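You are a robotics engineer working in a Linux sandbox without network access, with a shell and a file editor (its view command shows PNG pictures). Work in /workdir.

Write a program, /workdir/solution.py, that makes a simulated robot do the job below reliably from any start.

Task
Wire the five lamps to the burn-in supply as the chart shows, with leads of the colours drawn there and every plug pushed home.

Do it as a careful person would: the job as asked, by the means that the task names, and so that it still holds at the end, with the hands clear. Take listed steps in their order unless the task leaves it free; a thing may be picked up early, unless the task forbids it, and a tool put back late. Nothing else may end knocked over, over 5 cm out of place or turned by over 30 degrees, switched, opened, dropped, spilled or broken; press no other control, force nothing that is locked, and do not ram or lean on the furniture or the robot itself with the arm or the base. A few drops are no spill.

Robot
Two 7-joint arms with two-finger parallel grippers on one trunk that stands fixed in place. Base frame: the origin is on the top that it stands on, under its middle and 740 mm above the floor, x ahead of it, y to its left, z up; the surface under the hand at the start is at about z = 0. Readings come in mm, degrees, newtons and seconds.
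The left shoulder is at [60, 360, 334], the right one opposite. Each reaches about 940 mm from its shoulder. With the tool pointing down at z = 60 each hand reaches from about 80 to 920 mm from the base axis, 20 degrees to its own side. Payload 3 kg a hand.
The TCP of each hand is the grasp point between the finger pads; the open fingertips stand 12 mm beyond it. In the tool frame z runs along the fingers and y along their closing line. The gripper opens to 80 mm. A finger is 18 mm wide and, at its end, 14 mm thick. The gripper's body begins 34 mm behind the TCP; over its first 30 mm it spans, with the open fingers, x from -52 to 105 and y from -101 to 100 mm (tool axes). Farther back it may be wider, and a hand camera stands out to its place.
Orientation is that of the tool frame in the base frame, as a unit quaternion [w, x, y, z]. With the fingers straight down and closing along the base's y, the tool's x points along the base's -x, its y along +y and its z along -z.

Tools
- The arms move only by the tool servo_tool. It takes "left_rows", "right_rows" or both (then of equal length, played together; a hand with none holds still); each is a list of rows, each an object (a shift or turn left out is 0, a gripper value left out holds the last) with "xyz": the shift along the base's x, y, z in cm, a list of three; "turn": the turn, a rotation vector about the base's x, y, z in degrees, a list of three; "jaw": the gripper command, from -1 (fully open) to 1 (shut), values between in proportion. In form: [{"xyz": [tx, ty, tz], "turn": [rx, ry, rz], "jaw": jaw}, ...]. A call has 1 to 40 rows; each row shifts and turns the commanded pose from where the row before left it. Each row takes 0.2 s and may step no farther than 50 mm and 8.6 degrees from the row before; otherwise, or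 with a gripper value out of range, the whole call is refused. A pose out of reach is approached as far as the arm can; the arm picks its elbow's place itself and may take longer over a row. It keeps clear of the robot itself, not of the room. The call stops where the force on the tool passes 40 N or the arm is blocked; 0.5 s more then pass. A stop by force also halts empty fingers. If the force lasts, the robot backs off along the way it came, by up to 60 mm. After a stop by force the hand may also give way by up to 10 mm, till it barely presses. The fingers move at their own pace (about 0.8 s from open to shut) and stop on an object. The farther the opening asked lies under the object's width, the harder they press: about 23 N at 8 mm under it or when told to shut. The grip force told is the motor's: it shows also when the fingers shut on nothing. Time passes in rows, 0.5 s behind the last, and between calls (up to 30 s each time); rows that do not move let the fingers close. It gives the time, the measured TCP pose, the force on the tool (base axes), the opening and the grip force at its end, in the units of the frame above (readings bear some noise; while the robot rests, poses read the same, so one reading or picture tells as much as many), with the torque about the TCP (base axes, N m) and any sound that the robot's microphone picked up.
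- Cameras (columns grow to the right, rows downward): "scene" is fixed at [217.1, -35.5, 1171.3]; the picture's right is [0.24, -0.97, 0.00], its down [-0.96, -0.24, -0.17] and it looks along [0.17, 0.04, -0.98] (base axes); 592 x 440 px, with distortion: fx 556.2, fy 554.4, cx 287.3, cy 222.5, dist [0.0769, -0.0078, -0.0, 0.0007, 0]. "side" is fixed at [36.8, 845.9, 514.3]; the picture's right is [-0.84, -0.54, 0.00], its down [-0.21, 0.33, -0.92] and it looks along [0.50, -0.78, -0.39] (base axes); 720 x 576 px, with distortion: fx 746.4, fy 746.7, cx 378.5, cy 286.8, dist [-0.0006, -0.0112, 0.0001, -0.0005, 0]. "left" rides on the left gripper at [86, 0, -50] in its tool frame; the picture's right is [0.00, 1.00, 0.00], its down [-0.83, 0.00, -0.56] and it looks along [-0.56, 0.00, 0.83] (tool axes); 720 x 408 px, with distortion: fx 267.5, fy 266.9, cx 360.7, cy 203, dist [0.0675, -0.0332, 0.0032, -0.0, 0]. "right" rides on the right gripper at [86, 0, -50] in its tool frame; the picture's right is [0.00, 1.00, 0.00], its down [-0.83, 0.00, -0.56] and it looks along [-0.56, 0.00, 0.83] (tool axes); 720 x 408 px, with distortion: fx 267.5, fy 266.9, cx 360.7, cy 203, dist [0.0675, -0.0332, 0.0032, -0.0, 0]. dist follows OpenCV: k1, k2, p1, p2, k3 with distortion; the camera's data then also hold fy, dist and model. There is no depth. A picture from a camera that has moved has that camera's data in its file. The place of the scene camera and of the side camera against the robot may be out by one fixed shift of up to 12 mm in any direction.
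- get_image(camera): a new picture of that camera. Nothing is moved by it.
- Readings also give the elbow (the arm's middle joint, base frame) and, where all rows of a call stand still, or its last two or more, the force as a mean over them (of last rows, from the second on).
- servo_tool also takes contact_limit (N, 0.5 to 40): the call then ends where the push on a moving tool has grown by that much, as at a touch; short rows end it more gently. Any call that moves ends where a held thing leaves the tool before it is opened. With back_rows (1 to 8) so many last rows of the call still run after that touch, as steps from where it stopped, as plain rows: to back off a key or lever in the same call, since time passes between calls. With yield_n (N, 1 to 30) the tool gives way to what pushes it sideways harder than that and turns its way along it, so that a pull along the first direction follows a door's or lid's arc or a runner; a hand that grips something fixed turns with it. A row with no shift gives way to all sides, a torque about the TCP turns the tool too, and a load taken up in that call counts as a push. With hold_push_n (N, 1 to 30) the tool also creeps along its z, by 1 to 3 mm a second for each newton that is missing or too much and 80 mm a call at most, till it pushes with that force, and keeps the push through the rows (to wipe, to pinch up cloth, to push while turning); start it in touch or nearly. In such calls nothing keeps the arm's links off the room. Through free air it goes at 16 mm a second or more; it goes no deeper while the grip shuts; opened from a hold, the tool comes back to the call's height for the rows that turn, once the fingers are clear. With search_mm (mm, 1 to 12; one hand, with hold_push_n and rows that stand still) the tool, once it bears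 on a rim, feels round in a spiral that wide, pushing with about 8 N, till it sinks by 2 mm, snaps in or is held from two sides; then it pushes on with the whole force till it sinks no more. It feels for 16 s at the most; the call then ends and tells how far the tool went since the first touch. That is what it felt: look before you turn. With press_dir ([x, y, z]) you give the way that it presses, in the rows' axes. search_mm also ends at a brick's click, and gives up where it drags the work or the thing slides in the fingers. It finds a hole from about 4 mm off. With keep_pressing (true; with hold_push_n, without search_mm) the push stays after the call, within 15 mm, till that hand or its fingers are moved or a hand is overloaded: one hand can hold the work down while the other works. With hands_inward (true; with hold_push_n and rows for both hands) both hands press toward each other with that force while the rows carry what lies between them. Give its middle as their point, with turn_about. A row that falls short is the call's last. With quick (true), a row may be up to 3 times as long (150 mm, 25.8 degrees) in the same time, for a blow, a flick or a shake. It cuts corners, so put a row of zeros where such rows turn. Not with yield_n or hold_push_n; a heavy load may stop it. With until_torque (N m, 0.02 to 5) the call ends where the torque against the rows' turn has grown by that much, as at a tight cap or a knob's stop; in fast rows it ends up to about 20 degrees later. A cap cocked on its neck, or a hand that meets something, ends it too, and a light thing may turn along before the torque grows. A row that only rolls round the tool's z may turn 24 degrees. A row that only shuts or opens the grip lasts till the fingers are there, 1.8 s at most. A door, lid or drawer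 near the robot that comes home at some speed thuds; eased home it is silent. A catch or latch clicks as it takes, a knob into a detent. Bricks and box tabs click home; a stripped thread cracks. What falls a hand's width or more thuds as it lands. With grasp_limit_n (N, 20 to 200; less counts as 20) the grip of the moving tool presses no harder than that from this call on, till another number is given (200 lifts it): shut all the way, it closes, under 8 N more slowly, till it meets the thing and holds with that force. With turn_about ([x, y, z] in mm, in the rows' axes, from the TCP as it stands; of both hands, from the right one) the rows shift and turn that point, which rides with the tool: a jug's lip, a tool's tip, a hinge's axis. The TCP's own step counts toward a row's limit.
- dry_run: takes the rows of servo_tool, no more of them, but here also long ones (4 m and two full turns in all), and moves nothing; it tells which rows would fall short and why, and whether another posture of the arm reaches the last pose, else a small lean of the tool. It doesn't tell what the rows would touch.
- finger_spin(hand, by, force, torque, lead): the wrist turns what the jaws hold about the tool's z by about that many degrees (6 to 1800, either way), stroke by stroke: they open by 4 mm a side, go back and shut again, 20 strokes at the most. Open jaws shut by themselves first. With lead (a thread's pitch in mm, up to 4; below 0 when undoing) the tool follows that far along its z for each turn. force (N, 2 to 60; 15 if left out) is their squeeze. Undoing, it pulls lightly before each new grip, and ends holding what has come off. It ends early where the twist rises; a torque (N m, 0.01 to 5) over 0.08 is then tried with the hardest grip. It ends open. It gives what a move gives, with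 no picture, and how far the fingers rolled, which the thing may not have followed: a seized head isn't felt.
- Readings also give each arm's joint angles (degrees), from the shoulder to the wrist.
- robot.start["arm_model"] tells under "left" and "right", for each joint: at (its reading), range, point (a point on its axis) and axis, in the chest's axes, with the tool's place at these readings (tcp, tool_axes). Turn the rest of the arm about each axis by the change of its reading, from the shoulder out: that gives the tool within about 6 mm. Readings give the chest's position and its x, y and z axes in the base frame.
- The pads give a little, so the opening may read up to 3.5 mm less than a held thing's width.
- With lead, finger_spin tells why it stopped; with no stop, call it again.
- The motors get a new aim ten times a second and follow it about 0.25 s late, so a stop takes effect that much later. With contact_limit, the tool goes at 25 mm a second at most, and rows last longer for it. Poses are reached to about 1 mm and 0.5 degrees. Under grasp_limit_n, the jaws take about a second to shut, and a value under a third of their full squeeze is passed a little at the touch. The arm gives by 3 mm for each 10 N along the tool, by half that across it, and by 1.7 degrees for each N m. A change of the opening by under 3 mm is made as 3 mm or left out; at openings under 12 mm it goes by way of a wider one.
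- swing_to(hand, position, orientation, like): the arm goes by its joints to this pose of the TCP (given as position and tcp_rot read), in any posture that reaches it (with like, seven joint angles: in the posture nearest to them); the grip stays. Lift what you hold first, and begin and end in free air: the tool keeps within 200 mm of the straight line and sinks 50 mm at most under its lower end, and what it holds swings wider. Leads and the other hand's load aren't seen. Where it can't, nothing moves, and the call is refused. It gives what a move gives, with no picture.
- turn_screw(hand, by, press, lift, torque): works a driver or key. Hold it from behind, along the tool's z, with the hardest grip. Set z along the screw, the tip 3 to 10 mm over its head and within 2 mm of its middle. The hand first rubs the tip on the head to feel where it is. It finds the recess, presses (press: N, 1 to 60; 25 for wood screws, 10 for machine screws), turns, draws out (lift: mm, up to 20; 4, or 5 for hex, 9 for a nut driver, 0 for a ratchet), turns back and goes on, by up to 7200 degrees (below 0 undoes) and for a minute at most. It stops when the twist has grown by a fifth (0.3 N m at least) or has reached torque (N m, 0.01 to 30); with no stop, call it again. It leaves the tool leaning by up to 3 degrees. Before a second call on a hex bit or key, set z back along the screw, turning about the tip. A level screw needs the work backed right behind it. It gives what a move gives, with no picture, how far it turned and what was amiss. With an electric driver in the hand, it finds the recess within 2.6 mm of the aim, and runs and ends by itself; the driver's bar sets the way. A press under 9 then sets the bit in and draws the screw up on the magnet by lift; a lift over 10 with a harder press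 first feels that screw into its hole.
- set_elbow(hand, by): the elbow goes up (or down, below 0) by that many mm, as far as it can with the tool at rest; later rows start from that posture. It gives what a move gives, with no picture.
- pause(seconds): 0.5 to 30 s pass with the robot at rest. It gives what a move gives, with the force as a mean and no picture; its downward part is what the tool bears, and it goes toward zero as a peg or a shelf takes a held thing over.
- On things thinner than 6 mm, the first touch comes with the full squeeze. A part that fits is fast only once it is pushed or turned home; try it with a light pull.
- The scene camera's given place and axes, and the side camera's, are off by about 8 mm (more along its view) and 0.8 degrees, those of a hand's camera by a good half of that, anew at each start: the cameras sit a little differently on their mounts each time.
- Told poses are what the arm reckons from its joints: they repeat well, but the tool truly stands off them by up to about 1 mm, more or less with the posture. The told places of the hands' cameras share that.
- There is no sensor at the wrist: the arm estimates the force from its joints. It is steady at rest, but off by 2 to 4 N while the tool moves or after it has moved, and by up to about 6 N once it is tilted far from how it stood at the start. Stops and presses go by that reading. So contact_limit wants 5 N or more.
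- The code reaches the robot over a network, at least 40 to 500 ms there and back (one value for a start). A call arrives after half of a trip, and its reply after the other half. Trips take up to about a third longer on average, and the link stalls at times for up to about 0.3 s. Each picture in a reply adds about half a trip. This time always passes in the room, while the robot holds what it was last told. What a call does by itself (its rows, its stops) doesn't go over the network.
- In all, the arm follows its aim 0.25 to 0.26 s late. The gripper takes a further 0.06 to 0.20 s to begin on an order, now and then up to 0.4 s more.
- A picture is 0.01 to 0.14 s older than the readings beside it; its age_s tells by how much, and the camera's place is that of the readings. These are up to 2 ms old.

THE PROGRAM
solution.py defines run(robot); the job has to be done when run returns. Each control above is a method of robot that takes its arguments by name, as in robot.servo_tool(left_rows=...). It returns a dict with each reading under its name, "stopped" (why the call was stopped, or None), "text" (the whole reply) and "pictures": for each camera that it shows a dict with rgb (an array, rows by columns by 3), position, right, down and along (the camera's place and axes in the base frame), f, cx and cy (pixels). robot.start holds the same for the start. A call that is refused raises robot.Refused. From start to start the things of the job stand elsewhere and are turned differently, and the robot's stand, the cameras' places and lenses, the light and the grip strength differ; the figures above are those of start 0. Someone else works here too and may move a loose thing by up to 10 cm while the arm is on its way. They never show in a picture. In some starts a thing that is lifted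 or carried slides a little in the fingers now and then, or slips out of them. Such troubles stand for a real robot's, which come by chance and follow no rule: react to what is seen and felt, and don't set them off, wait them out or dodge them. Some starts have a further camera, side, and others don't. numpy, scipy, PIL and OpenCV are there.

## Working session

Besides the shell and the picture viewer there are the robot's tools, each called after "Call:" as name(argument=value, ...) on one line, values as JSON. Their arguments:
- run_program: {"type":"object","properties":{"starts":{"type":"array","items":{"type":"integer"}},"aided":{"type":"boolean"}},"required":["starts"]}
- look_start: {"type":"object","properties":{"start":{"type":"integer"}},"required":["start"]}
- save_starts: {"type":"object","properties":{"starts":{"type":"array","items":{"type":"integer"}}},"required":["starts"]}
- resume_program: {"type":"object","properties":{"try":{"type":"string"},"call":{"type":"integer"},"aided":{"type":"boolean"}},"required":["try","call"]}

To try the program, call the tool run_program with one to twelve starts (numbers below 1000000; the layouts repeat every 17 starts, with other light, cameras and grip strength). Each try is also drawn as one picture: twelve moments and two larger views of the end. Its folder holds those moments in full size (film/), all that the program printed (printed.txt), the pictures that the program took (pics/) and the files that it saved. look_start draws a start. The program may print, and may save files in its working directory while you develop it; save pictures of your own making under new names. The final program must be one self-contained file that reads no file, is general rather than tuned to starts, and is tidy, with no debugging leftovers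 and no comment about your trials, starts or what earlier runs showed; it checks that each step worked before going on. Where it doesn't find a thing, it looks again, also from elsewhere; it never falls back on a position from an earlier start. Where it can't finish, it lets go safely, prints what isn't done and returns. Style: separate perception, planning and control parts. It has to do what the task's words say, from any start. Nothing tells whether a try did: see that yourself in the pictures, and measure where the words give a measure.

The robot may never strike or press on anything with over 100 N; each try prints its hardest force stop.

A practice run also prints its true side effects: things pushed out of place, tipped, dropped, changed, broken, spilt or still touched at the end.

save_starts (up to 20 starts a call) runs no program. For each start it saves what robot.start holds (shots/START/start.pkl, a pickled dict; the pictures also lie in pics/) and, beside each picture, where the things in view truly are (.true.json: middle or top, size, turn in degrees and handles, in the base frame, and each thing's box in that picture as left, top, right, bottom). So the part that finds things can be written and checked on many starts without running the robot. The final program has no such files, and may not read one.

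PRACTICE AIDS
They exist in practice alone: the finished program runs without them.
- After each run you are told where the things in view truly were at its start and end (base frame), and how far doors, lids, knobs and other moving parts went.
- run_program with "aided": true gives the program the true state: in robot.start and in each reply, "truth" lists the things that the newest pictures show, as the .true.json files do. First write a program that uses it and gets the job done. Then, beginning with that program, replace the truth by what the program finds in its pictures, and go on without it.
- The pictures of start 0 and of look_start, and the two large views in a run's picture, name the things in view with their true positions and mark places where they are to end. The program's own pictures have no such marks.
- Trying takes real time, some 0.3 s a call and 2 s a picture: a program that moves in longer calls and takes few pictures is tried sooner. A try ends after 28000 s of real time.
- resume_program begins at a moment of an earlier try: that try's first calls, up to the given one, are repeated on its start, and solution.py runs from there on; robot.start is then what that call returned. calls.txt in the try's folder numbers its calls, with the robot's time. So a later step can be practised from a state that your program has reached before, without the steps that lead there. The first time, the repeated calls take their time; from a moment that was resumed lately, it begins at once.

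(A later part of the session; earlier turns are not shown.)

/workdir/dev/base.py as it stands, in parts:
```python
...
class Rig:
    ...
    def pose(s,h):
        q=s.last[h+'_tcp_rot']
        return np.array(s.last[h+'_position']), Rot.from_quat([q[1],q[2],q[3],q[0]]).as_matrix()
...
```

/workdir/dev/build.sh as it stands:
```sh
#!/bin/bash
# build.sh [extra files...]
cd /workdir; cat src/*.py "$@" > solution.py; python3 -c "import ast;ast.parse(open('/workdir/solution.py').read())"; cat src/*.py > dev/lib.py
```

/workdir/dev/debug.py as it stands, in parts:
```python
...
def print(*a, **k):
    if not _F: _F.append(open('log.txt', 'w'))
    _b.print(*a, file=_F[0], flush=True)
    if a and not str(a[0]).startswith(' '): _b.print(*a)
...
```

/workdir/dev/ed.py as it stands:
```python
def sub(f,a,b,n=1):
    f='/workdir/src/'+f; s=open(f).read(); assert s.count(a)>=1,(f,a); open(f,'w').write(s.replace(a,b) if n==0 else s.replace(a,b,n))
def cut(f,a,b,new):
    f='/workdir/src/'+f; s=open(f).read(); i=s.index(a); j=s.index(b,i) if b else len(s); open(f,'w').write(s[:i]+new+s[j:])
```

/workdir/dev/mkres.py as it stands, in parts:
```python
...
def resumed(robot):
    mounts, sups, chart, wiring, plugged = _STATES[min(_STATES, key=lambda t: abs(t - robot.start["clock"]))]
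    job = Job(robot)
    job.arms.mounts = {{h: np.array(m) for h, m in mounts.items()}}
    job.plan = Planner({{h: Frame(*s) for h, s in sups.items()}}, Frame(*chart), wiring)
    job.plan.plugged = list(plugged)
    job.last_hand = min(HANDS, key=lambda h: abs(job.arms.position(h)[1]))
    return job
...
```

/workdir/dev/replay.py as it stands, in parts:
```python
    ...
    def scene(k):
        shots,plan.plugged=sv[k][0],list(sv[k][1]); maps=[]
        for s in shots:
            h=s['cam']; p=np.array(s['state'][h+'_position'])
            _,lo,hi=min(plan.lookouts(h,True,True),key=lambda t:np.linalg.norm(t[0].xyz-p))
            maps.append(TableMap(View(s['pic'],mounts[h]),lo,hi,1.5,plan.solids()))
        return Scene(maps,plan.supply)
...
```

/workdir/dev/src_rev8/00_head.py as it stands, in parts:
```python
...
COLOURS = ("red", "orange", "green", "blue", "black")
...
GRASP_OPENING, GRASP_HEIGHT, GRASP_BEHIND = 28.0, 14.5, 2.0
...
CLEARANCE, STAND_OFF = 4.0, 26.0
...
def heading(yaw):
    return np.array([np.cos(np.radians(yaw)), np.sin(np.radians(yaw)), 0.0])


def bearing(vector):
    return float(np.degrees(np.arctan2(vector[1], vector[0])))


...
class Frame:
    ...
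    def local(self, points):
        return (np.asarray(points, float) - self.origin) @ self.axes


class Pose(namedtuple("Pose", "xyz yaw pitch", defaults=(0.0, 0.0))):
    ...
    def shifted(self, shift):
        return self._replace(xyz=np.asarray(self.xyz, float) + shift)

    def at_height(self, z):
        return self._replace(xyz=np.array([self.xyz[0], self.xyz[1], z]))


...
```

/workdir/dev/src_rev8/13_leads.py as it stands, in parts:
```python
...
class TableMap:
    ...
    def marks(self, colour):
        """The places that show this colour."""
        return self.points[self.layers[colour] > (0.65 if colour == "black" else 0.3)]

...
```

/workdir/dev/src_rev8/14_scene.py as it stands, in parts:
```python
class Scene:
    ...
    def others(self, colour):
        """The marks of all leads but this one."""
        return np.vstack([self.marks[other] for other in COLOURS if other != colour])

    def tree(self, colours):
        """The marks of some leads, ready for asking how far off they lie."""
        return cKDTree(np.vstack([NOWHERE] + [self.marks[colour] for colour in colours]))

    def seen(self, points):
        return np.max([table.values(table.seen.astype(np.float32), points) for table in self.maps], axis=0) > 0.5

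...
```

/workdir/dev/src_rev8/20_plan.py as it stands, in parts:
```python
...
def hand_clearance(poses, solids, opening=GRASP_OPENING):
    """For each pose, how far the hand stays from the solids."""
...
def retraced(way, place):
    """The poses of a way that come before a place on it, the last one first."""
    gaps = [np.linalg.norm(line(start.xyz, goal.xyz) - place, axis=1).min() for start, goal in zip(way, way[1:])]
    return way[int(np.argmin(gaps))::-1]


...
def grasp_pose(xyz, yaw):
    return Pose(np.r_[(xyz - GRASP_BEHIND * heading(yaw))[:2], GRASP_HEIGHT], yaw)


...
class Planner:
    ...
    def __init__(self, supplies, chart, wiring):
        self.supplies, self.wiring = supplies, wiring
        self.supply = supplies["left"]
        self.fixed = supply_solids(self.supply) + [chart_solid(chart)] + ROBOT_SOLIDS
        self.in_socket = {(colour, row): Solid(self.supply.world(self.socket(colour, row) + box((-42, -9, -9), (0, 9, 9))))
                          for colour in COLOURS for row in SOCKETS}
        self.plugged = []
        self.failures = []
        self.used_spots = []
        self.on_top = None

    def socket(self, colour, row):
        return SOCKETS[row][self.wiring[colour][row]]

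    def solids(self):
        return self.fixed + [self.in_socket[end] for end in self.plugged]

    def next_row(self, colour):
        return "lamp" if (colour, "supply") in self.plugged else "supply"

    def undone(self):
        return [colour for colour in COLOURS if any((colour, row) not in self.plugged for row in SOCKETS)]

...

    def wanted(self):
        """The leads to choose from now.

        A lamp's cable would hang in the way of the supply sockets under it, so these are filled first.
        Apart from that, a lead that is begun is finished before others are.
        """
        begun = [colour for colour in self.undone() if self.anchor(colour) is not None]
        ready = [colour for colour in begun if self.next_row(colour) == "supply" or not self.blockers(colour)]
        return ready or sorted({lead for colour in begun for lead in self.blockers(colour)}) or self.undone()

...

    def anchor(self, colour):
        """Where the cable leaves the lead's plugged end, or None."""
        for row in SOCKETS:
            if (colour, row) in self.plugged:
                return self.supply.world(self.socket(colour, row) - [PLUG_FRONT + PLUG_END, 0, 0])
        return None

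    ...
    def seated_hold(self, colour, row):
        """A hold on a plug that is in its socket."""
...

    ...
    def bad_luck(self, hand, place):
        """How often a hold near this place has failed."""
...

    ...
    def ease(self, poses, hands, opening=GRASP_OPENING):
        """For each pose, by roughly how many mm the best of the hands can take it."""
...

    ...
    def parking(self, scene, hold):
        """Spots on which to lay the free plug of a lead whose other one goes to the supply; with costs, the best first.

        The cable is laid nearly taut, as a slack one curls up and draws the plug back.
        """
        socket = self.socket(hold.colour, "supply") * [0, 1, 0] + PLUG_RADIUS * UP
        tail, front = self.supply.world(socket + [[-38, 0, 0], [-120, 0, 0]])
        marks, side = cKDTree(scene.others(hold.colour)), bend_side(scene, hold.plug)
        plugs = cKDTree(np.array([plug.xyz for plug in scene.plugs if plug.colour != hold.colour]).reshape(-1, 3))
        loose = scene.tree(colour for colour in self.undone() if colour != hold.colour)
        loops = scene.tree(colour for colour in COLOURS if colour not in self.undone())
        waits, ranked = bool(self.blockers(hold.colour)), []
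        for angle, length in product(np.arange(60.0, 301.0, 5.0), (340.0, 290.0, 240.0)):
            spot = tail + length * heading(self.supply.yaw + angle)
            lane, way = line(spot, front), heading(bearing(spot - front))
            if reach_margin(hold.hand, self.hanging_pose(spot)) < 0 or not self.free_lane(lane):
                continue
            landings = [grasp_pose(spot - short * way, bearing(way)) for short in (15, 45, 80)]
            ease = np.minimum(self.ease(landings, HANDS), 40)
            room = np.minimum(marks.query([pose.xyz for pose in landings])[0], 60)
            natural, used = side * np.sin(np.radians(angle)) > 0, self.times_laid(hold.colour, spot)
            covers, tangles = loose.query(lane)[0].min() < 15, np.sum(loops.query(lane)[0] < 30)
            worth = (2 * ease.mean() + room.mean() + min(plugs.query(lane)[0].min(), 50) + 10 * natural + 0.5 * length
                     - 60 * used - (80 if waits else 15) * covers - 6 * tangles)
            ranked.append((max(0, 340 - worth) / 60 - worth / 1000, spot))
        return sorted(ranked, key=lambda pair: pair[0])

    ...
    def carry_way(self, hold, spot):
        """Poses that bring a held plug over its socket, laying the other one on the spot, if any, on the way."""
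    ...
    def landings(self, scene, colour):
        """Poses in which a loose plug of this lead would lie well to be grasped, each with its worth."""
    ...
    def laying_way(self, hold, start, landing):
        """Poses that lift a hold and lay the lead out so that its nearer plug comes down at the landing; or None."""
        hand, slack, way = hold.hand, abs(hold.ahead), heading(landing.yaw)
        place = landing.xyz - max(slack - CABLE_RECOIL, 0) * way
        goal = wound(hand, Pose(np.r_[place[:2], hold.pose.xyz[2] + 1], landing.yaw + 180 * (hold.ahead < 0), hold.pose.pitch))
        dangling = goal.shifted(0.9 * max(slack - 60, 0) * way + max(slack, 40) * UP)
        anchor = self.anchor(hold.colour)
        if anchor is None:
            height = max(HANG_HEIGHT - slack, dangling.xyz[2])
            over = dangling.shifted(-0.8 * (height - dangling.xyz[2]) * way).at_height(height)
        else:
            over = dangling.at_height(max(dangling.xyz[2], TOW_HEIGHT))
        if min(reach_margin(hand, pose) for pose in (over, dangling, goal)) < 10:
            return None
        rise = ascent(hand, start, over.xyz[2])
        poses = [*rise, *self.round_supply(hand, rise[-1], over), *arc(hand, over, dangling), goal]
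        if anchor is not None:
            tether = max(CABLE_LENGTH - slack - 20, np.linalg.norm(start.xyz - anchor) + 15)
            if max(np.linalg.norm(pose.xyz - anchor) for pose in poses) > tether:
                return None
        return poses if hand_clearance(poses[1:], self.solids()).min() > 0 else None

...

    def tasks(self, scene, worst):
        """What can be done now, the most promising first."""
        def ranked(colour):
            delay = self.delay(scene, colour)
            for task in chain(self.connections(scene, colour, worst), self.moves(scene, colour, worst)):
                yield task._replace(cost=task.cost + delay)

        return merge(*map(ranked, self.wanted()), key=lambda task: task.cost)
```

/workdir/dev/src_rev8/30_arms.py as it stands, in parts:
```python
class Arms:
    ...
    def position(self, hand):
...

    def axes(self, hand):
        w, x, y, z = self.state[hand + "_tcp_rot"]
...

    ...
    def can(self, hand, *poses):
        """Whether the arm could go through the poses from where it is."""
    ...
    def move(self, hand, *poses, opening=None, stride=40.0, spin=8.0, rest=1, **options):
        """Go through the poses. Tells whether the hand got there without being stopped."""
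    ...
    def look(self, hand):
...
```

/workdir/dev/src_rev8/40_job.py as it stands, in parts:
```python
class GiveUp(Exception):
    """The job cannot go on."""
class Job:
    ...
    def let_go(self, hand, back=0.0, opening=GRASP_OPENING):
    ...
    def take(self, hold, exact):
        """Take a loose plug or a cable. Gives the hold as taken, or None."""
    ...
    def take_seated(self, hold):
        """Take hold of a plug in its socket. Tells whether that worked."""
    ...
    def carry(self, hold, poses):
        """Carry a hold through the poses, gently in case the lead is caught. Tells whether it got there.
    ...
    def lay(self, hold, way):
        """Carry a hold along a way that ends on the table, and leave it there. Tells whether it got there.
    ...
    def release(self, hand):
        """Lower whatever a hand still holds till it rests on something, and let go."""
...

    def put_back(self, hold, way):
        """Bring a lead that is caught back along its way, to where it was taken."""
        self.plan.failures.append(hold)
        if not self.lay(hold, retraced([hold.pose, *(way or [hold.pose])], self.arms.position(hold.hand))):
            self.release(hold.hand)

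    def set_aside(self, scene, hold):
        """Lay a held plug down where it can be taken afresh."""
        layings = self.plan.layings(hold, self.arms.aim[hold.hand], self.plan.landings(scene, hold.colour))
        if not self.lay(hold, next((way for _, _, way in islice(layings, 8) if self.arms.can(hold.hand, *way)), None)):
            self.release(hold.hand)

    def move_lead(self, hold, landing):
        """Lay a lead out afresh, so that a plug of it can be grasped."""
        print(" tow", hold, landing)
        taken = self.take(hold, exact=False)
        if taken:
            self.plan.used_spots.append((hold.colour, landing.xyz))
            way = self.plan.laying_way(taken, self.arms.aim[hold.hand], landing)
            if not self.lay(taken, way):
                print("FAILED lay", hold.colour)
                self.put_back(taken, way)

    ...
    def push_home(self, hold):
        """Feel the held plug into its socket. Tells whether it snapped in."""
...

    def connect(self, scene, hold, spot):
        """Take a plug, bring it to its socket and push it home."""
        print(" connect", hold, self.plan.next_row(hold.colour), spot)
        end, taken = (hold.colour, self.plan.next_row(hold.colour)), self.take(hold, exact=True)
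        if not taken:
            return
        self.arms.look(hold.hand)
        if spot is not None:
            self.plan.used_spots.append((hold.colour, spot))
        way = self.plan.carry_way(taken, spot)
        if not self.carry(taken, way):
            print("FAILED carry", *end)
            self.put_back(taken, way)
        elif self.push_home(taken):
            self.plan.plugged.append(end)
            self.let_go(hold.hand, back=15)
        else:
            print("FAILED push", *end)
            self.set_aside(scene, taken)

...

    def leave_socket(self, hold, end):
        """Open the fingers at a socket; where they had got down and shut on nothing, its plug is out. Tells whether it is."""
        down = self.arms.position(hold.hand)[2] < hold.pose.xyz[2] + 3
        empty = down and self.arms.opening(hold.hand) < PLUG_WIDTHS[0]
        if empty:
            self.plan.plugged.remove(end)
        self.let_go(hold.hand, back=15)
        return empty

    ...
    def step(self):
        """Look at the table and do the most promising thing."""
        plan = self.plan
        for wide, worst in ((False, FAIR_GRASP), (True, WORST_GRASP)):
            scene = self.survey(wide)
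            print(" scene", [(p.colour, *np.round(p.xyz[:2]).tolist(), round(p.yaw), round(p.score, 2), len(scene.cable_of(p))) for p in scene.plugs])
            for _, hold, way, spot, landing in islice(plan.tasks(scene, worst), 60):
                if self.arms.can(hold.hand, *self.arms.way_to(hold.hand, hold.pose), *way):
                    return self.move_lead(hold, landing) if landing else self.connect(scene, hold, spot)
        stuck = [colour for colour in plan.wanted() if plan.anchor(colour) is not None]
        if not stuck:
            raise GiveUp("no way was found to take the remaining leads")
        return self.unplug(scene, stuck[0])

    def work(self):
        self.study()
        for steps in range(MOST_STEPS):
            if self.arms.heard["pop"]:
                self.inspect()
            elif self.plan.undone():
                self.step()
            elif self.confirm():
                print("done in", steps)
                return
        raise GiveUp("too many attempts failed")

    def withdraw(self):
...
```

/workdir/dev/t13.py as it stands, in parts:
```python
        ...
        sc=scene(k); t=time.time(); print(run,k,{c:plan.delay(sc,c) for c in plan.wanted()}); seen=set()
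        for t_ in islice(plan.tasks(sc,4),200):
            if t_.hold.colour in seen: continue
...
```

```bash
cd /workdir/runs; grep -n "held thing\|thud" */log.txt | cut -c1-170; python3 - <<'EOF'
import re,glob,numpy as np
for f in sorted(glob.glob('01[3-9]*/log.txt')+glob.glob('027*/log.txt')):
    p=None
    for l in open(f):
        m=re.search(r'place=array\(\[([^]]*)\]',l)
        if l.startswith((' connect',' tow')) and m: p=np.array(eval('['+m[1]+']')); t=l[:40]
        elif l.startswith('  close') and p is not None:
            if not m: print(f,t,'None',p)
            else:
                q=np.array(eval('['+m[1]+']'))
                if np.linalg.norm((p-q)[:2])>12: print(f,t,p,q)
            p=None
EOF
```

```text
009_start1/log.txt:282:  #241 servo l t=541 p=[320.1, -52.5, 379.0] F=[1.0, -0.4, -0.8] w=79.8 j=[-1, -3, 50, 113, 20, 88, 45] heard: thud
011_start9/log.txt:263:  #228 servo l t=530 p=[473.4, 506.3, 327.9] F=[0.6, 0.3, -0.6] w=2.9 j=[-23, -19, 4, 139, 1, 59, -140] heard: thud
015_start24/log.txt:179:  #156 servo l t=545 p=[430.8, 300.6, 379.7] F=[1.6, -0.9, -0.1] w=79.7 j=[-16, -34, 30, 141, -4, 73, -80] heard: thud
015_start28/log.txt:305:  #264 servo r t=898 p=[268.2, -39.1, 376.6] F=[1.6, -0.8, -0.2] w=79.9 j=[-86, 24, 143, 130, 0, 88, 39] heard: thud
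015_start29/log.txt:111:  #96 servo r t=278 p=[320.8, -49.5, 379.1] F=[0.0, -2.0, 0.1] w=79.7 j=[-23, -29, 55, 125, 33, 98, 20] heard: thud
018_start21/log.txt:435:  #380 servo r t=1316 p=[330.1, -310.0, 436.9] F=[2.0, 0.0, -0.2] w=28.0 j=[-16, -56, 18, 146, 14, 89, -7] heard: thud
018_start21/log.txt:622:  #544 servo l t=1795 p=[346.1, -180.5, 106.9] F=[0.8, -1.5, 2.7] w=17.5 j=[36, 33, 27, 113, -22, 40, 76] stops so far: 2, the hardest at 40 N sto
018_start23/log.txt:359:  #313 servo r t=1165 p=[299.6, -387.1, 222.2] F=[0.4, -0.2, 1.0] w=28.5 j=[46, -88, -62, 174, -62, 91, 40] heard: thud
018_start24/log.txt:374:  #322 servo l t=1116 p=[353.1, -179.1, 341.4] F=[1.5, -2.0, -1.2] w=28.2 j=[-54, -34, 102, 101, 35, 75, 39] heard: pop, thud
018_start24/log.txt:746:  #647 servo r t=2062 p=[320.0, -48.6, 381.0] F=[0.0, -1.2, -1.1] w=80.0 j=[-36, -40, 62, 123, 41, 105, 13] heard: thud
018_start25/log.txt:538:  #462 servo r t=1378 p=[295.5, -395.3, 409.6] F=[0.6, 0.6, -2.3] w=28.3 j=[38, -72, -28, 153, -27, 97, 26] heard: thud stops so far: 1, the harde
018_start25/log.txt:1148:  #983 servo r t=2860 p=[346.2, -114.2, 72.5] F=[0.9, -1.1, -2.1] w=17.1 j=[-58, -30, 112, 154, 65, 30, -5] stops so far: 4, the hardest at 40 N 
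018_start26/log.txt:619:  #529 servo l t=2404 p=[269.6, -151.1, 381.0] F=[0.4, 1.7, 2.1] w=79.9 j=[92, 7, -33, 103, 25, 85, 53] heard: thud stops so far: 1
018_start26/log.txt:802:  #683 swing l t=3027 p=[171.3, 770.2, 560.2] F=[-0.6, 0.3, 0.2] w=79.9 j=[-71, -22, -3, 108, -1, 94, -44] heard: thud, thud stops so far: 1
013_start15/log.txt  connect Hold(colour='black', hand='righ None [148.7  72.5   7. ]
013_start4/log.txt  connect Hold(colour='red', hand='left', None [327.5 107.    7. ]
014_start1/log.txt  tow Hold(colour='blue', hand='left', po [250.7  81.    7. ] [238.2  74.8   2. ]
015_start24/log.txt  tow Hold(colour='green', hand='left', p None [556.5 297.2   7. ]
015_start28/log.txt  tow Hold(colour='blue', hand='left', po [204.2  74.9   7. ] [217.5  75.3   2. ]
015_start28/log.txt  tow Hold(colour='blue', hand='right', p [203.2  88.8   7. ] [221.6  96.7   2. ]
015_start29/log.txt  tow Hold(colour='red', hand='right', po None [ 551.  -326.4    7. ]
018_start23/log.txt  tow Hold(colour='orange', hand='right', None [ 341.7 -390.1    7. ]
018_start23/log.txt  tow Hold(colour='orange', hand='right', None [ 393.7 -383.8    7. ]
018_start23/log.txt  tow Hold(colour='orange', hand='right', None [ 378.  -388.5    7. ]
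018_start23/log.txt  tow Hold(colour='orange', hand='right', None [ 361.5 -393.     7. ]
018_start23/log.txt  tow Hold(colour='orange', hand='right', None [ 406.3 -374.8    7. ]
018_start23/log.txt  tow Hold(colour='orange', hand='left',  None [ 301.6 -342.4    7. ]
018_start23/log.txt  tow Hold(colour='orange', hand='right', None [ 329.5 -323.9    7. ]
018_start23/log.txt  tow Hold(colour='orange', hand='right', [ 315.6 -375.7    7. ] [ 304.1 -363.7    2. ]
018_start24/log.txt  tow Hold(colour='green', hand='right',  [ 297.9 -302.1    7. ] [ 320.7 -284.8    2. ]
018_start24/log.txt  tow Hold(colour='green', hand='left', p None [274.6  39.    7. ]
018_start25/log.txt  tow Hold(colour='orange', hand='left',  [ 313.5 -216.4    7. ] [ 300.8 -210.9    2. ]
018_start25/log.txt  tow Hold(colour='orange', hand='right', None [ 313.4 -214.5    7. ]
018_start25/log.txt  tow Hold(colour='black', hand='right',  None [ 310.6 -337.7    7. ]
018_start25/log.txt  tow Hold(colour='black', hand='right',  None [ 298.6 -349.3    7. ]
018_start25/log.txt  tow Hold(colour='black', hand='right',  None [ 281.4 -352.     7. ]
018_start26/log.txt  tow Hold(colour='orange', hand='left',  None [359.4 104.3   7. ]
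018_start26/log.txt  tow Hold(colour='orange', hand='right', None [ 695.2 -690.1    7. ]
018_start26/log.txt  tow Hold(colour='orange', hand='right', None [ 654.9 -836.6    7. ]
018_start26/log.txt  tow Hold(colour='orange', hand='right', None [ 698.6 -674.2    7. ]
018_start27/log.txt  tow Hold(colour='red', hand='left', pos None [342.  143.1   7. ]
027_start49/log.txt  connect Hold(colour='orange', hand='lef None [ 130.9 -127.7    7. ]
```

```bash
cd /workdir; cat > /tmp/e.py <<'EOF'
exec(open('/workdir/dev/ed.py').read())
sub('20_plan.py','''        self.on_top = None

''','''        self.on_top = None
        self.stuck = []

''')
cut('20_plan.py','    def wanted(self):','    def anchor(','''    def waits(self, colour):
        """0 if a lead could be wired straight through, 1 if it would wait for others that can, else 2."""
        filled, blockers = {colour}, self.blockers(colour)
        for _ in COLOURS:
            filled |= {lead for lead in COLOURS if filled.issuperset(self.blockers(lead))}
        return bool(blockers) + (not filled.issuperset(blockers))

    def begun(self):
        return [colour for colour in self.undone() if self.anchor(colour) is not None]

    def awaited(self):
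        """The leads that those which are begun have to wait for, directly or not."""
        leads = set(self.begun())
        for _ in COLOURS:
            leads |= {lead for colour in leads for lead in self.blockers(colour)}
        return [colour for colour in COLOURS if colour in leads and colour not in self.begun()]

    def wanted(self, any_lead=False):
        """The leads to choose from now.

        A lamp's cable would hang in the way of the supply sockets under it, so these are filled first.
        Apart from that, a lead that is begun is finished before others are.
        """
        ready = [colour for colour in self.begun() if self.next_row(colour) == "supply" or not self.blockers(colour)]
        free = [colour for colour in self.undone() if colour not in self.begun()]
        return self.stuck or ready or (free if any_lead else self.awaited() or free)

    def delay(self, scene, colour):
        """The cost of doing this lead before the others. Leads that lie waiting get tangled, so few should."""
        if colour in self.begun():
            return -6.0 * (colour == self.on_top)
        x, y, _ = self.supply.local(scene.marks[colour]).T
        in_the_way = np.sum((x > -170) & (x < 0) & (np.abs(y) < 215)) > 60
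        crossed = scene.touches(colour, [lead for lead in self.undone() if lead != colour], 6.0)
        aside = bool(self.begun()) and colour not in self.awaited()
        return self.waits(colour) * (1.5 + 3 * bool(self.begun()) + 1.5 * crossed) + 5 * aside - 6 * in_the_way - 4 * (colour == self.on_top)

    def to_unplug(self, scene):
        """The end to pull out where no lead can be taken, or None: the last one laid over them, then their own."""
        leads = self.wanted()
        ends = [(colour, row) for colour, row in reversed(self.plugged)
                if (row == "lamp" or (colour, "lamp") not in self.plugged) and (colour in leads or scene.touches(colour, leads, 25.0))]
        holds = {end: self.seated_hold(*end) for end in ends}
        return min(ends, key=lambda end: (self.bad_luck(holds[end].hand, holds[end].place), end[0] not in self.stuck), default=None)

''')
sub('20_plan.py','(80 if waits else 15) * covers','(180 if waits else 15) * covers')
sub('20_plan.py','''grasp_pose(spot - short * way, bearing(way)) for''','''grasp_pose(spot - short * way - 12 * self.supply.axes[:, 0], bearing(way)) for''')
sub('20_plan.py','def tasks(self, scene, worst):','def tasks(self, scene, worst, any_lead):')
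sub('20_plan.py','map(ranked, self.wanted())','map(ranked, self.wanted(any_lead))')
sub('14_scene.py','''    def seen(self''','''    def touches(self, colour, others, gap):
        """Whether a lead comes within a gap of some others."""
        return bool(np.sum(self.tree(others).query(self.marks[colour])[0] < gap) > 3)

    def seen(self''')
cut('40_job.py','    def put_back(','    def move_lead','''    def put_back(self, hold, way):
        """Bring a lead that is caught back along its way, to where it was taken."""
        self.plan.failures.append(hold)
        if not self.lay(hold, retraced([hold.pose, *way], self.arms.position(hold.hand))):
            self.release(hold.hand)

    def set_aside(self, scene, hold):
        """Lay a plug that is held before its socket down on the table. Where it is caught, try to put it in instead."""
        start = self.arms.aim[hold.hand]
        layings = self.plan.layings(hold, start, self.plan.landings(scene, hold.colour))
        way = next((way for _, _, way in islice(layings, 8) if self.arms.can(hold.hand, *way)), [])
        if not self.lay(hold, way):
            print("FAILED aside", hold.colour)
            self.plan.failures.append(hold)
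            if not (self.carry(hold, retraced([start, *way], self.arms.position(hold.hand))) and self.plug_in(hold)):
                self.release(hold.hand)

''')
sub('20_plan.py','''    return way[int(np.argmin(gaps))::-1]''','''    return way[int(np.argmin(gaps or [0]))::-1]''')
sub('20_plan.py','''down at the landing; or None."""''','''down at the landing; or none."""''')
sub('20_plan.py','''goal)) < 10:
            return None''','''goal)) < 10:
            return []''')
sub('20_plan.py','''> tether:
                return None
        return poses if hand_clearance(poses[1:], self.solids()).min() > 0 else None''','''> tether:
                return []
        return poses if hand_clearance(poses[1:], self.solids()).min() > 0 else []''')
cut('40_job.py','    def connect(','    def leave_socket','''    def plug_in(self, hold):
        """Push the held plug home and leave it there. Tells whether that worked."""
        if not self.push_home(hold):
            return False
        self.plan.plugged.append((hold.colour, self.plan.next_row(hold.colour)))
        self.let_go(hold.hand, back=15)
        return True

    def connect(self, scene, hold, spot):
        """Take a plug, bring it to its socket and push it home."""
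        print(" connect", hold, self.plan.next_row(hold.colour), spot)
        taken = self.take(hold, exact=True)
        if not taken:
            return
        self.arms.look(hold.hand)
        if spot is not None:
            self.plan.used_spots.append((hold.colour, spot))
        way = self.plan.carry_way(taken, spot)
        if not self.carry(taken, way):
            print("FAILED carry", hold.colour)
            self.put_back(taken, way)
        elif self.plug_in(taken):
            self.plan.stuck = []
        else:
            print("FAILED push", hold.colour)
            self.set_aside(scene, taken)

    def unplug(self, scene, end):
        """Pull a plug out and lay it on the table, drawing its lead out straight."""
        print("UNPLUG", end)
        hold, pops = self.plan.seated_hold(*end), self.arms.heard["pop"]
        if self.take_seated(hold):
            self.arms.move(hold.hand, hold.pose.shifted(-STAND_OFF * heading(hold.yaw)), stride=5)
            self.arms.heard["pop"] = pops
            self.plan.plugged.remove(end)
            self.set_aside(scene, hold._replace(pose=hold.pose.at_height(GRASP_HEIGHT)))
        else:
            self.plan.failures.append(hold)
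            self.leave_socket(hold, end)

''')
sub('40_job.py','plan.tasks(scene, worst)','plan.tasks(scene, worst, any_lead=wide)')
cut('40_job.py','        stuck = [colour for colour in plan.wanted()','    def work','''        end, plan.stuck = plan.to_unplug(scene), plan.wanted()
        if not end:
            raise GiveUp("no way was found to take the remaining leads")
        return self.unplug(scene, end)

''')
EOF
python3 /tmp/e.py; dev/build.sh dev/debug.py; cd dev; sed -i 's/plan.tasks(sc,4)/plan.tasks(sc,4,False)/' t13.py; python3 t13.py 027_start55:0,6 027_start48:0,1 027_start54:0,2 027_start43:0,6 027_start49:0 027_start50:0; cat mkres.py; cat x_state.py | head -30
```

```text
027_start55 0 {'red': -4.5, 'orange': 6.0, 'green': 3.0, 'blue': 1.5, 'black': 1.5}
   -1.0 red right [265.4  91.2  13. ] yaw 11 p 0.0 op 28.0 cost 1.5 ahead 49 skew 0 -> ('MOVE', array([200., 150.,   7.]), 90)
   2.2 blue left [527.7 274.7  14.5] yaw 8 p 0.0 op 28.0 cost 0.4 ahead 0 skew 0 -> [ 222.2 -192.     7. ]
   2.9 black left [507.2 453.5  14.5] yaw -32 p 0.0 op 28.0 cost 0.3 ahead 0 skew 0 -> [ 102.2 -114.1    7. ]
   13.1
027_start55 6 {'orange': 0.0, 'green': 6.0}
   0.7 orange right [ 425.  -441.1   14.5] yaw -15 p 0.0 op 28.0 cost 1.0 ahead 0 skew 0 -> [ 430.1 -507.7    7. ]
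   10.0 green right [ 393.4 -343.4   13. ] yaw 22 p 0.0 op 28.0 cost 2.0 ahead 97 skew 0 -> ('MOVE', array([ 500., -450.,    7.]), 30)
   10.3
027_start48 0 {'red': 3.0, 'orange': 3.0, 'green': 1.5, 'blue': 3.0, 'black': 1.5}
   1.5 green right [ 595.5 -262.5   14.5] yaw -0 p 0.0 op 28.0 cost 0.4 ahead 0 skew 0 -> [ 369.4 -337.6    7. ]
   1.9 black left [367.9 465.8  14.5] yaw 32 p 0.0 op 28.0 cost 0.5 ahead 0 skew 0 -> [243.2 209.2   7. ]
   3.8 orange right [ 422.4 -362.9   14.5] yaw 20 p 0.0 op 28.0 cost 1.1 ahead 0 skew 0 -> [ 427.2 -457.6    7. ]
   4.2 blue left [515.7 283.8  14.5] yaw 11 p 0.0 op 28.0 cost 1.5 ahead 0 skew 0 -> [ 241.2 -205.8    7. ]
   7.0 red left [375.3 309.9  13. ] yaw -38 p 0.0 op 28.0 cost 2.0 ahead 79 skew 0 -> ('MOVE', array([450., 350.,   7.]), 30)
   18.3
027_start48 1 {'orange': 0.0, 'green': 4.5}
   0.4 orange right [ 424.3 -362.4   14.5] yaw 21 p 0.0 op 28.0 cost 0.8 ahead 0 skew 0 -> [ 427.2 -457.6    7. ]
   5.3 green right [ 593.5 -307.2   14.5] yaw -1 p 0.0 op 28.0 cost 0.4 ahead 0 skew 0 -> [241.  219.2   7. ]
   6.7
027_start54 0 {'red': 1.5, 'orange': 3.0, 'green': -4.5, 'blue': 1.5, 'black': 1.5}
   0.3 green left [ 298.9 -239.6   13. ] yaw -27 p 0.0 op 28.0 cost 2.8 ahead 115 skew 0 -> ('MOVE', array([ 200., -150.,    7.]), -90)
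   1.8 black left [370.9 429.9  14.5] yaw 14 p 0.0 op 28.0 cost 0.6 ahead 0 skew 0 -> [226.2 205.9   7. ]
   2.4 blue left [368.4 276.2  14.5] yaw -27 p 0.0 op 28.0 cost 0.6 ahead 0 skew 0 -> [ 221.7 -191.4    7. ]
   3.3 orange right [ 518.  -364.3   14.5] yaw -4 p 0.0 op 28.0 cost 0.6 ahead 0 skew 0 -> [226.1 140.9   7. ]
   3.4 red left [463.2 233.6  14.5] yaw -9 p 0.0 op 60.0 cost 2.2 ahead 0 skew 0 -> [ 219.1 -181.4    7. ]
   17.3
027_start54 2 {'orange': 4.5, 'black': 0.0}
   0.9 black left [371.2 430.1  14.5] yaw 15 p 0.0 op 28.0 cost 0.6 ahead 0 skew 0 -> [226.2 205.9   7. ]
   4.7 orange right [ 518.1 -364.2   14.5] yaw -4 p 0.0 op 28.0 cost 0.6 ahead 0 skew 0 -> [ 429.  -507.4    7. ]
   7.1
027_start43 0 {'red': 3.0, 'orange': 6.0, 'green': 3.0, 'blue': 3.0, 'black': 1.5}
   2.5 black left [362.  312.5  14.5] yaw 8 p 0.0 op 28.0 cost 0.8 ahead 0 skew 0 -> [202.1 113.2   7. ]
   3.7 green right [ 522.  -466.1   14.5] yaw 23 p 0.0 op 28.0 cost 0.4 ahead 0 skew 0 -> [214.9 129.9   7. ]
   3.8 blue left [369.2 187.9  14.5] yaw 2 p 0.0 op 28.0 cost 0.3 ahead 0 skew 0 -> [190.5 187.2   7. ]
   7.1 red left [314.  102.4  13. ] yaw -26 p 0.0 op 28.0 cost 2.1 ahead 97 skew 0 -> ('MOVE', array([400., 400.,   7.]), -30)
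   12.3
027_start43 6 {'orange': 0.0, 'green': 6.0}
   2.5 orange right [ 445.4 -533.1   14.5] yaw 8 p 0.0 op 28.0 cost 0.5 ahead 0 skew 0 -> ('MOVE', array([450., 200.,   7.]), 30)
   7.4 green right [ 521.8 -466.    14.5] yaw 23 p 0.0 op 28.0 cost 0.4 ahead 0 skew 0 -> [230.7 184.7   7. ]
   5.6
027_start49 0 {'red': 3.0, 'orange': 6.0, 'green': 3.0, 'blue': 3.0, 'black': 1.5}
   2.4 black left [404.9 356.5  14.5] yaw -13 p 0.0 op 28.0 cost 0.5 ahead 0 skew 0 -> [218.2  65.8   7. ]
   4.0 green right [ 505.1 -462.7   14.5] yaw 18 p 0.0 op 28.0 cost 0.5 ahead 0 skew 0 -> [211.2  76.2   7. ]
   5.2 blue left [373.6 188.6  14.5] yaw 7 p 0.0 op 28.0 cost 1.0 ahead 0 skew 0 -> [171.  178.6   7. ]
   7.2 red left [314.8  77.9  13. ] yaw -196 p 0.0 op 28.0 cost 2.2 ahead -55 skew 0 -> ('MOVE', array([350., 250.,   7.]), 30)
   18.1
027_start50 0 {'red': 3.0, 'orange': 0.0, 'green': 3.0, 'blue': 3.0, 'black': 1.5}
   1.8 orange right [ 463.9 -236.    14.5] yaw -29 p 0.0 op 60.0 cost 2.1 ahead 0 skew 0 -> [ 430.5 -409.8    7. ]
   2.2 black left [438.  513.6  14.5] yaw 1 p 0.0 op 28.0 cost 0.4 ahead 0 skew 0 -> [220.3 190.6   7. ]
   3.0 blue left [393.6 362.5  14.5] yaw 7 p 0.0 op 28.0 cost 0.3 ahead 0 skew 0 -> [ 225.5 -206.7    7. ]
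   4.6 green right [ 554.2 -193.7   14.5] yaw -27 p 0.0 op 60.0 cost 1.6 ahead 0 skew 0 -> [ 219.2 -215.     7. ]
   6.9 red right [314.8 282.9  13. ] yaw -5 p 0.0 op 28.0 cost 1.9 ahead 49 skew 0 -> ('MOVE', array([200., 150.,   7.]), 90)
   19.5
# mkres.py RUN:CALL ... -> x_state.py : resumed(robot) gives a Job as it stood at that call
from replay import *; import sys
out={}
for a in sys.argv[1:]:
    run,call=a.split(':'); call=int(call); plan,m,L,scene,n=replay(run)
    v=View([s for s in L if 'study_chart' in s['by']][-1]['pic']); ch=find_chart(v); pl=[]; clock=None
    for l in open(f'/workdir/runs/{run}/log.txt'):
        k=re.match(r'  #(\d+)',l)
        if k and int(k[1])>call: break
        t=re.search(r' t=(\d+)',l)
        if t: clock=int(t[1])
        if l.startswith('   pushed ') and l.strip().endswith(' 1'):
            c=l.split()[1]; pl.append((c,'lamp' if (c,'supply') in pl else 'supply'))
    f=lambda F:(float(F.origin[0]),float(F.origin[1]),float(F.yaw))
    out[clock]=({h:m[h].tolist() for h in HANDS},{h:f(plan.supplies[h]) for h in HANDS},f(ch),plan.wiring,pl)
open('x_state.py','w').write(f'''

_STATES = {out!r}
def resumed(robot):
    mounts, sups, chart, wiring, plugged = _STATES[min(_STATES, key=lambda t: abs(t - robot.start["clock"]))]
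    job = Job(robot)
    job.arms.mounts = {{h: np.array(m) for h, m in mounts.items()}}
    job.plan = Planner({{h: Frame(*s) for h, s in sups.items()}}, Frame(*chart), wiring)
    job.plan.plugged = list(plugged)
    job.last_hand = min(HANDS, key=lambda h: abs(job.arms.position(h)[1]))
    return job
''')
print(list(out))


_STATES = {980: ({'left': [-3.86003930398138, 4.481021491752437, 9.391854440750807, -0.3753167073411742, 0.4796334714292818, 0.6105499412466104], 'right': [-2.920907070718963, -1.1691396139820955, 2.7583367386293456, 0.07381435451055622, 0.12056733358962488, -0.2880192322026949]}, {'left': (380.90148331952105, -50.59666707249771, -0.012244354167180066), 'right': (380.19842548966324, -51.8866895714597, 0.11880417941055454)}, (572.6246216679045, 205.6243746103101, 11.086528539964743), {'red': {'lamp': 1, 'supply': 0}, 'orange': {'lamp': 3, 'supply': 4}, 'green': {'lamp': 4, 'supply': 2}, 'blue': {'lamp': 0, 'supply': 1}, 'black': {'lamp': 2, 'supply': 3}}, [('red', 'supply'), ('blue', 'supply'), ('blue', 'lamp'), ('red', 'lamp'), ('orange', 'supply'), ('black', 'supply'), ('orange', 'lamp'), ('green', 'supply'), ('green', 'lamp'), ('black', 'lamp')]), 1092: ({'left': [0.13132283060077987, 0.27479916669789306, -0.96777567879622, 0.07956115783519664, 0.4666734958889096, -0.43991965575756004], 'right': [2.835998964858617, 0.7840102061471534, -4.733794983859511, 0.07315376237964946, 0.06430419881021311, 0.23301491074913028]}, {'left': (379.77195300067615, -49.70080361743043, 0.06932319867801456), 'right': (378.9453993850177, -49.16611648753755, 0.015817728177346415)}, (608.2216988451305, 263.76607266800113, 3.307866866311265), {'red': {'lamp': 1, 'supply': 0}, 'orange': {'lamp': 3, 'supply': 4}, 'green': {'lamp': 4, 'supply': 2}, 'blue': {'lamp': 0, 'supply':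 1}, 'black': {'lamp': 2, 'supply': 3}}, [('red', 'supply'), ('blue', 'supply'), ('blue', 'lamp'), ('red', 'lamp'), ('black', 'supply'), ('green', 'supply'), ('black', 'lamp'), ('orange', 'supply'), ('orange', 'lamp'), ('green', 'lamp')]), 991: ({'left': [3.952113365124431, -0.6892355747638329, -0.34168069979556703, -0.30854943008474284, 0.3715025121457671, -0.08795505703425437], 'right': [0.5305155561459806, -1.0480862021812063, 0.011635045766179405, -0.1648554578489935, -0.10510448711448954, 0.2693713073241113]}, {'left': (380.67568623994873, -50.33408739686553, 0.06713317588215999), 'right': (380.8455907322759, -50.23173565881295, -0.26227340281768263)}, (571.4650434388409, 342.6066408961168, -5.271957733213448), {'red': {'lamp': 1, 'supply': 0}, 'orange': {'lamp': 3, 'supply': 4}, 'green': {'lamp': 4, 'supply': 2}, 'blue': {'lamp': 0, 'supply': 1}, 'black': {'lamp': 2, 'supply': 3}}, [('black', 'supply'), ('green', 'supply'), ('black', 'lamp'), ('orange', 'supply'), ('orange', 'lamp'), ('green', 'lamp'), ('red', 'supply'), ('blue', 'supply'), ('blue', 'lamp'), ('red', 'lamp')]), 936: ({'left': [1.6548499130051333, 0.12373035621967836, -3.2643395228666563, 0.15357471076239354, 0.19316026310667941, -0.43760953332737274], 'right': [1.1063433328603427, 1.106195662242624, -4.058924564871207, 0.12969854848917065, 0.2663314990113751, -0.4755971465409047]}, {'left': (379.28761106352164, -48.24060440567651, -0.022820621151310234), 'right': (380.23109575712573, -49.2507086200902, -0.031764179356135465)}, (592.5273170277969, 332.21515324481663, -7.98577136173671), {'red': {'lamp': 1, 'supply': 0}, 'orange': {'lamp': 3, 'supply': 4}, 'green': {'lamp': 4, 'supply': 2}, 'blue': {'lamp': 0, 'supply': 1}, 'black': {'lamp': 2, 'supply': 3}}, [('red', 'supply'), ('blue', 'supply'), ('blue',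 'lamp'), ('red', 'lamp'), ('black', 'supply'), ('green', 'supply'), ('black', 'lamp'), ('orange', 'supply'), ('orange', 'lamp'), ('green', 'lamp')]), 1034: ({'left': [0.5811953547356913, -1.3487169598483661, 4.127356395439223, -0.049442437506686227, -0.3427140751022063, 0.0941764613837941], 'right': [-0.7977920196959674, 2.3640330675608445, 2.412409539716821, -0.02878868224890072, 0.47823793930308306, -0.01674073988541341]}, {'left': (379.6482315813557, -49.89143785047814, -0.22976705960004423), 'right': (380.30896116693526, -51.25837333976576, 0.19159268421090056)}, (597.2273513154644, 295.1494271831906, -6.370753090009046), {'red': {'lamp': 1, 'supply': 0}, 'orange': {'lamp': 3, 'supply': 4}, 'green': {'lamp': 4, 'supply': 2}, 'blue': {'lamp': 0, 'supply': 1}, 'black': {'lamp': 2, 'supply': 3}}, [('orange', 'supply'), ('black', 'supply'), ('orange', 'lamp'), ('green', 'supply'), ('green', 'lamp'), ('black', 'lamp'), ('red', 'supply'), ('blue', 'supply'), ('blue', 'lamp'), ('red', 'lamp')]), 1073: ({'left': [0.5603471576311124, 0.1984639101963137, 2.945470593416255, 0.01288809426500351, -0.17757929983643714, -0.008749634963393807], 'right': [0.5004491104950051, 2.6545724487105784, 5.951202315221773, -0.21195663967921205, -0.2575614912482413, 0.08556932321030564]}, {'left': (381.01781234613213, -49.88579930653861, 0.04625918202274034), 'right': (380.90959829717053, -49.42693066233346, 0.1530569852673537)}, (574.6913899271246, 303.27354242136636, 10.385120925238558), {'red': {'lamp': 1, 'supply': 0}, 'orange': {'lamp': 3, 'supply': 4}, 'green': {'lamp': 4, 'supply': 2}, 'blue': {'lamp': 0, 'supply': 1}, 'black': {'lamp': 2, 'supply': 3}}, [('green', 'supply'), ('orange', 'supply'), ('black', 'supply'), ('black', 'lamp'), ('orange', 'lamp'), ('green', 'lamp'), ('blue', 'supply'),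 ('red', 'supply'), ('red', 'lamp'), ('blue', 'lamp')])}
def resumed(robot):
    mounts, sups, chart, wiring, plugged = _STATES[min(_STATES, key=lambda t: abs(t - robot.start["clock"]))]
    job = Job(robot)
    job.arms.mounts = {h: np.array(m) for h, m in mounts.items()}
    job.plan = Planner({h: Frame(*s) for h, s in sups.items()}, Frame(*chart), wiring)
    job.plan.plugged = list(plugged)
    job.last_hand = min(HANDS, key=lambda h: abs(job.arms.position(h)[1]))
    return job
```

```bash
cd /workdir; cat > /tmp/e.py <<'EOF'
exec(open('/workdir/dev/ed.py').read())
sub('20_plan.py','''        return self.stuck or ready or (free if any_lead else self.awaited() or free)''','''        stuck = [colour for colour in self.undone() if colour in self.stuck]
        return stuck or ready or (free if any_lead else self.awaited() or free)''')
sub('20_plan.py','''        waits, ranked = bool(self.blockers(hold.colour)), []''','''        blockers, ranked = [self.socket(lead, "supply")[1] - socket[1] for lead in self.blockers(hold.colour)], []''')
sub('20_plan.py','''(180 if waits else 15) * covers - 6 * tangles)''','''(180 if blockers else 15) * covers - 6 * tangles - 30 * passes)''')
sub('20_plan.py','''            worth = (2 * ease.mean()''','''            passes = sum(offset * np.sin(np.radians(angle)) > 0 for offset in blockers)
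            worth = (2 * ease.mean()''')
EOF
python3 /tmp/e.py; grep -n -B12 "^UNPLUG" runs/027_start55/log.txt | grep -E "servo|swing" | cut -c1-80; grep -n -B30 "^UNPLUG" runs/027_start55/log.txt | grep -A3 "pushed orange"| cut -c1-80;  grep -n -B45 "^UNPLUG" runs/027_start43/log.txt | grep -A3 "pushed orange"| cut -c1-80
cat > dev/x_go.py <<'EOF'


_job = Job
def run(robot):
    job = resumed(robot); job.study = lambda: None
    try:
        job.work()
    except (GiveUp, robot.Refused) as trouble:
        print(f"Not done: {trouble}.", job.plan.undone())
    job.withdraw()
EOF
```

```text
353-  #307 servo r t=1145 p=[430.9, -608.4, 380.9] F=[2.4, 0.9, 1.2] w=79.8 j=[-
355-  #309 swing r t=1149 p=[170.1, -770.4, 560.1] F=[1.8, 0.7, -0.7] w=79.8 j=[
356-  #310 servo l t=1154 p=[430.5, 299.7, 380.1] F=[-0.3, -0.5, -0.6] w=80.1 j=
358-  #312 servo l t=1159 p=[640.1, 200.0, 379.4] F=[-2.5, -1.3, 2.6] w=80.1 j=[
360-  #314 servo l t=1164 p=[430.1, 510.8, 379.9] F=[-0.8, 0.3, 0.2] w=80.1 j=[-
362-  #316 swing l t=1167 p=[170.2, 770.4, 560.0] F=[1.5, -1.2, 0.2] w=80.1 j=[-
335-   pushed orange right [ 1.   0.4 -2.4] 1
336-  #291 servo r t=1099 p=[444.7, -115.1, 103.1] F=[-0.1, 0.9, -0.2] w=28.1 j=
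337-  #292 servo r t=1101 p=[435.4, -115.2, 164.1] F=[-0.8, -0.9, -1.4] w=28.1 j
338-  #293 servo r t=1105 p=[320.8, -48.8, 379.9] F=[3.7, 0.5, 1.2] w=79.8 j=[-3
369-   pushed orange left [ 4.5 -0.9  1.2] 1
370-  #318 servo l t=1218 p=[397.5, -215.1, 106.7] F=[-0.9, 0.2, 0.6] w=27.8 j=[
371-  #319 servo l t=1220 p=[393.4, -213.8, 166.7] F=[3.3, 0.3, -1.1] w=27.9 j=[
372-  #320 servo l t=1223 p=[269.0, -149.4, 379.5] F=[2.6, 1.6, -0.7] w=80.0 j=[
```

```bash
cd /workdir/dev; grep -A8 "#325 servo" ../runs/027_start55/log.txt | cut -c1-100; python3 mkres.py 027_start55:292 027_start43:319 027_start55:327; sed -i 's/    job = resumed(robot); job.study = lambda: None/    job = resumed(robot); job.study = lambda: None\n    if 1195 < robot.start["clock"] < 1210: job.plan.plugged.remove(("green", "supply")); job.plan.plugged.remove(("black", "lamp"))/' x_go.py; cd ..; dev/build.sh dev/x_state.py dev/x_go.py dev/debug.py; sed -n '292,293p;326,328p' runs/027_start55/calls.txt | cut -c1-120
```

```text
  #325 servo r t=1200 p=[334.1, -49.4, 28.7] F=[1.1, -0.6, 4.5] w=12.7 j=[-68, -36, 129, 145, 70, 29
  #326 servo r t=1202 p=[334.1, -49.4, 29.1] F=[-0.2, 1.2, 2.6] w=27.8 j=[-68, -36, 129, 144, 70, 29
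  #327 servo r t=1204 p=[334.2, -49.9, 88.1] F=[1.6, -0.2, 0.1] w=27.8 j=[-55, -28, 113, 149, 56, 32
  #328 servo r t=1208 p=[445.9, -49.9, 329.4] F=[0.6, 0.7, 2.6] w=79.8 j=[-36, 11, 73, 113, 5, 84, 3
  #329 image right shot82
inspect 1 [1.0, 0.63, 1.0, 1.0, 0.99, 0.29, 0.81, 1.0]
 reseat ('black', 'lamp')
  #330 servo r t=1212 p=[440.5, -51.7, 170.0] F=[0.6, -0.9, 1.9] w=27.8 j=[-70, -17, 110, 138, 26, 4
  #331 servo r t=1214 p=[440.6, -51.4, 122.9] F=[-1.4, 0.4, 1.9] w=27.8 j=[-80, -24, 122, 137, 37, 3
[1101, 1220, 1204]
292 1101.4 s servo_tool
293 1104.7 s servo_tool
326 1202.1 s servo_tool
327 1204.0 s servo_tool
328 1207.6 s servo_tool
```

Call:
resume_program(try="027_start55", call=292, aided=true)

```text
start 55: the program ran to its end; ended at 1556 s after 154 calls; force stops 0; side effects: none; picture: runs/028_start55/film.png
truly, at the start (base frame, mm): red lead middle [217.0, 60.0, 3.0]; red plug middle [327.0, 107.0, 7.0], turned -77.0 degrees; red plug middle [337.0, 64.0, 7.0], turned -77.0 degrees; blue lead middle [410.0, 280.0, 3.0]; blue plug middle [524.0, 318.0, 7.0], turned -82.0 degrees; blue plug middle [530.0, 274.0, 7.0], turned -82.0 degrees; green lead middle [373.0, -335.0, 4.0]; green plug middle [472.0, -268.0, 7.0], turned -60.0 degrees; green plug middle [489.0, -303.0, 7.0], turned -68.0 degrees; black lead middle [399.0, 497.0, 3.0]; black plug middle [510.0, 452.0, 7.0], turned -123.0 degrees; black plug middle [486.0, 415.0, 7.0], turned -123.0 degrees; orange lead middle [318.0, -392.0, 4.0]; orange plug middle [440.0, -396.0, 7.0], turned -99.0 degrees; orange plug middle [427.0, -443.0, 7.0], turned -105.0 degrees; wiring chart middle [701.0, 305.0, 133.0], turned -86.0 degrees
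truly, at the end (base frame, mm): red lead middle [313.0, 31.0, 34.0]; red plug middle [365.0, 80.0, 39.0], turned 90.0 degrees; red plug middle [446.0, 15.0, 98.0], turned -90.0 degrees; blue lead middle [323.0, 82.0, 36.0]; blue plug middle [446.0, 80.0, 98.0], turned 77.0 degrees; blue plug middle [366.0, 15.0, 40.0], turned -90.0 degrees; green lead middle [347.0, -156.0, 63.0]; green plug middle [446.0, -180.0, 98.0], turned -94.0 degrees; green plug middle [365.0, -51.0, 40.0], turned 90.0 degrees; black lead middle [317.0, -41.0, 36.0]; black plug middle [366.0, -115.0, 40.0], turned -90.0 degrees; black plug middle [446.0, -50.0, 98.0], turned 90.0 degrees; orange lead middle [341.0, -171.0, 62.0]; orange plug middle [446.0, -115.0, 98.0], turned -90.0 degrees; orange plug middle [366.0, -180.0, 40.0], turned -90.0 degrees
UNPLUG ('orange', 'lamp')
inspect 0 [1.0, 0.66, 1.0, 1.0, 0.99, 1.0, 0.49, 0.91, 1.0, 1.0]
done in 4
real time 195 cpu 10
```

Call:
resume_program(try="027_start55", call=327, aided=true)

```text
start 55: the program ran to its end; ended at 3990 s after 792 calls; force stops 0; side effects: none; picture: runs/029_start55/film.png
truly, at the start (base frame, mm): red lead middle [217.0, 60.0, 3.0]; red plug middle [327.0, 107.0, 7.0], turned -77.0 degrees; red plug middle [337.0, 64.0, 7.0], turned -77.0 degrees; blue lead middle [410.0, 280.0, 3.0]; blue plug middle [524.0, 318.0, 7.0], turned -82.0 degrees; blue plug middle [530.0, 274.0, 7.0], turned -82.0 degrees; green lead middle [373.0, -335.0, 4.0]; green plug middle [472.0, -268.0, 7.0], turned -60.0 degrees; green plug middle [489.0, -303.0, 7.0], turned -68.0 degrees; black lead middle [399.0, 497.0, 3.0]; black plug middle [510.0, 452.0, 7.0], turned -123.0 degrees; black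 plug middle [486.0, 415.0, 7.0], turned -123.0 degrees; orange lead middle [318.0, -392.0, 4.0]; orange plug middle [440.0, -396.0, 7.0], turned -99.0 degrees; orange plug middle [427.0, -443.0, 7.0], turned -105.0 degrees; wiring chart middle [701.0, 305.0, 133.0], turned -86.0 degrees
truly, at the end (base frame, mm): red lead middle [317.0, 33.0, 31.0]; red plug middle [365.0, 80.0, 39.0], turned 90.0 degrees; red plug middle [446.0, 15.0, 98.0], turned -90.0 degrees; blue lead middle [322.0, 82.0, 36.0]; blue plug middle [446.0, 80.0, 98.0], turned 87.0 degrees; blue plug middle [366.0, 15.0, 40.0], turned -90.0 degrees; green lead middle [323.0, -112.0, 49.0]; green plug middle [366.0, -50.0, 40.0], turned 90.0 degrees; green plug middle [446.0, -180.0, 97.0], turned 90.0 degrees; black lead middle [321.0, -116.0, 99.0]; black plug middle [446.0, -50.0, 98.0], turned -90.0 degrees; black plug middle [363.0, -116.0, 40.0], turned 91.0 degrees; orange lead middle [326.0, -139.0, 50.0]; orange plug middle [365.0, -180.0, 40.0], turned -90.0 degrees; orange plug middle [446.0, -115.0, 98.0], turned 90.0 degrees
UNPLUG ('orange', 'lamp')
REGRIP
FAILED push green
MISSED orange False
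FAILED lay orange
inspect 1 [1.0, 0.68, 1.0, 1.0, 0.0, 0.8, 1.0]
MISSED black True
MISSED black False
MISSED black False
MISSED black False
MISSED orange False
MISSED orange False
MISSED orange False
UNPLUG ('black', 'lamp')
UNPLUG ('green', 'supply')
UNPLUG ('black', 'lamp')
UNPLUG ('orange', 'supply')
FAILED lay black
inspect 0 [1.0, 0.64, 1.0, 1.0, 1.0, 1.0, 1.0, 1.0, 1.0, 0.58]
done in 30
real time 1359 cpu 107
```

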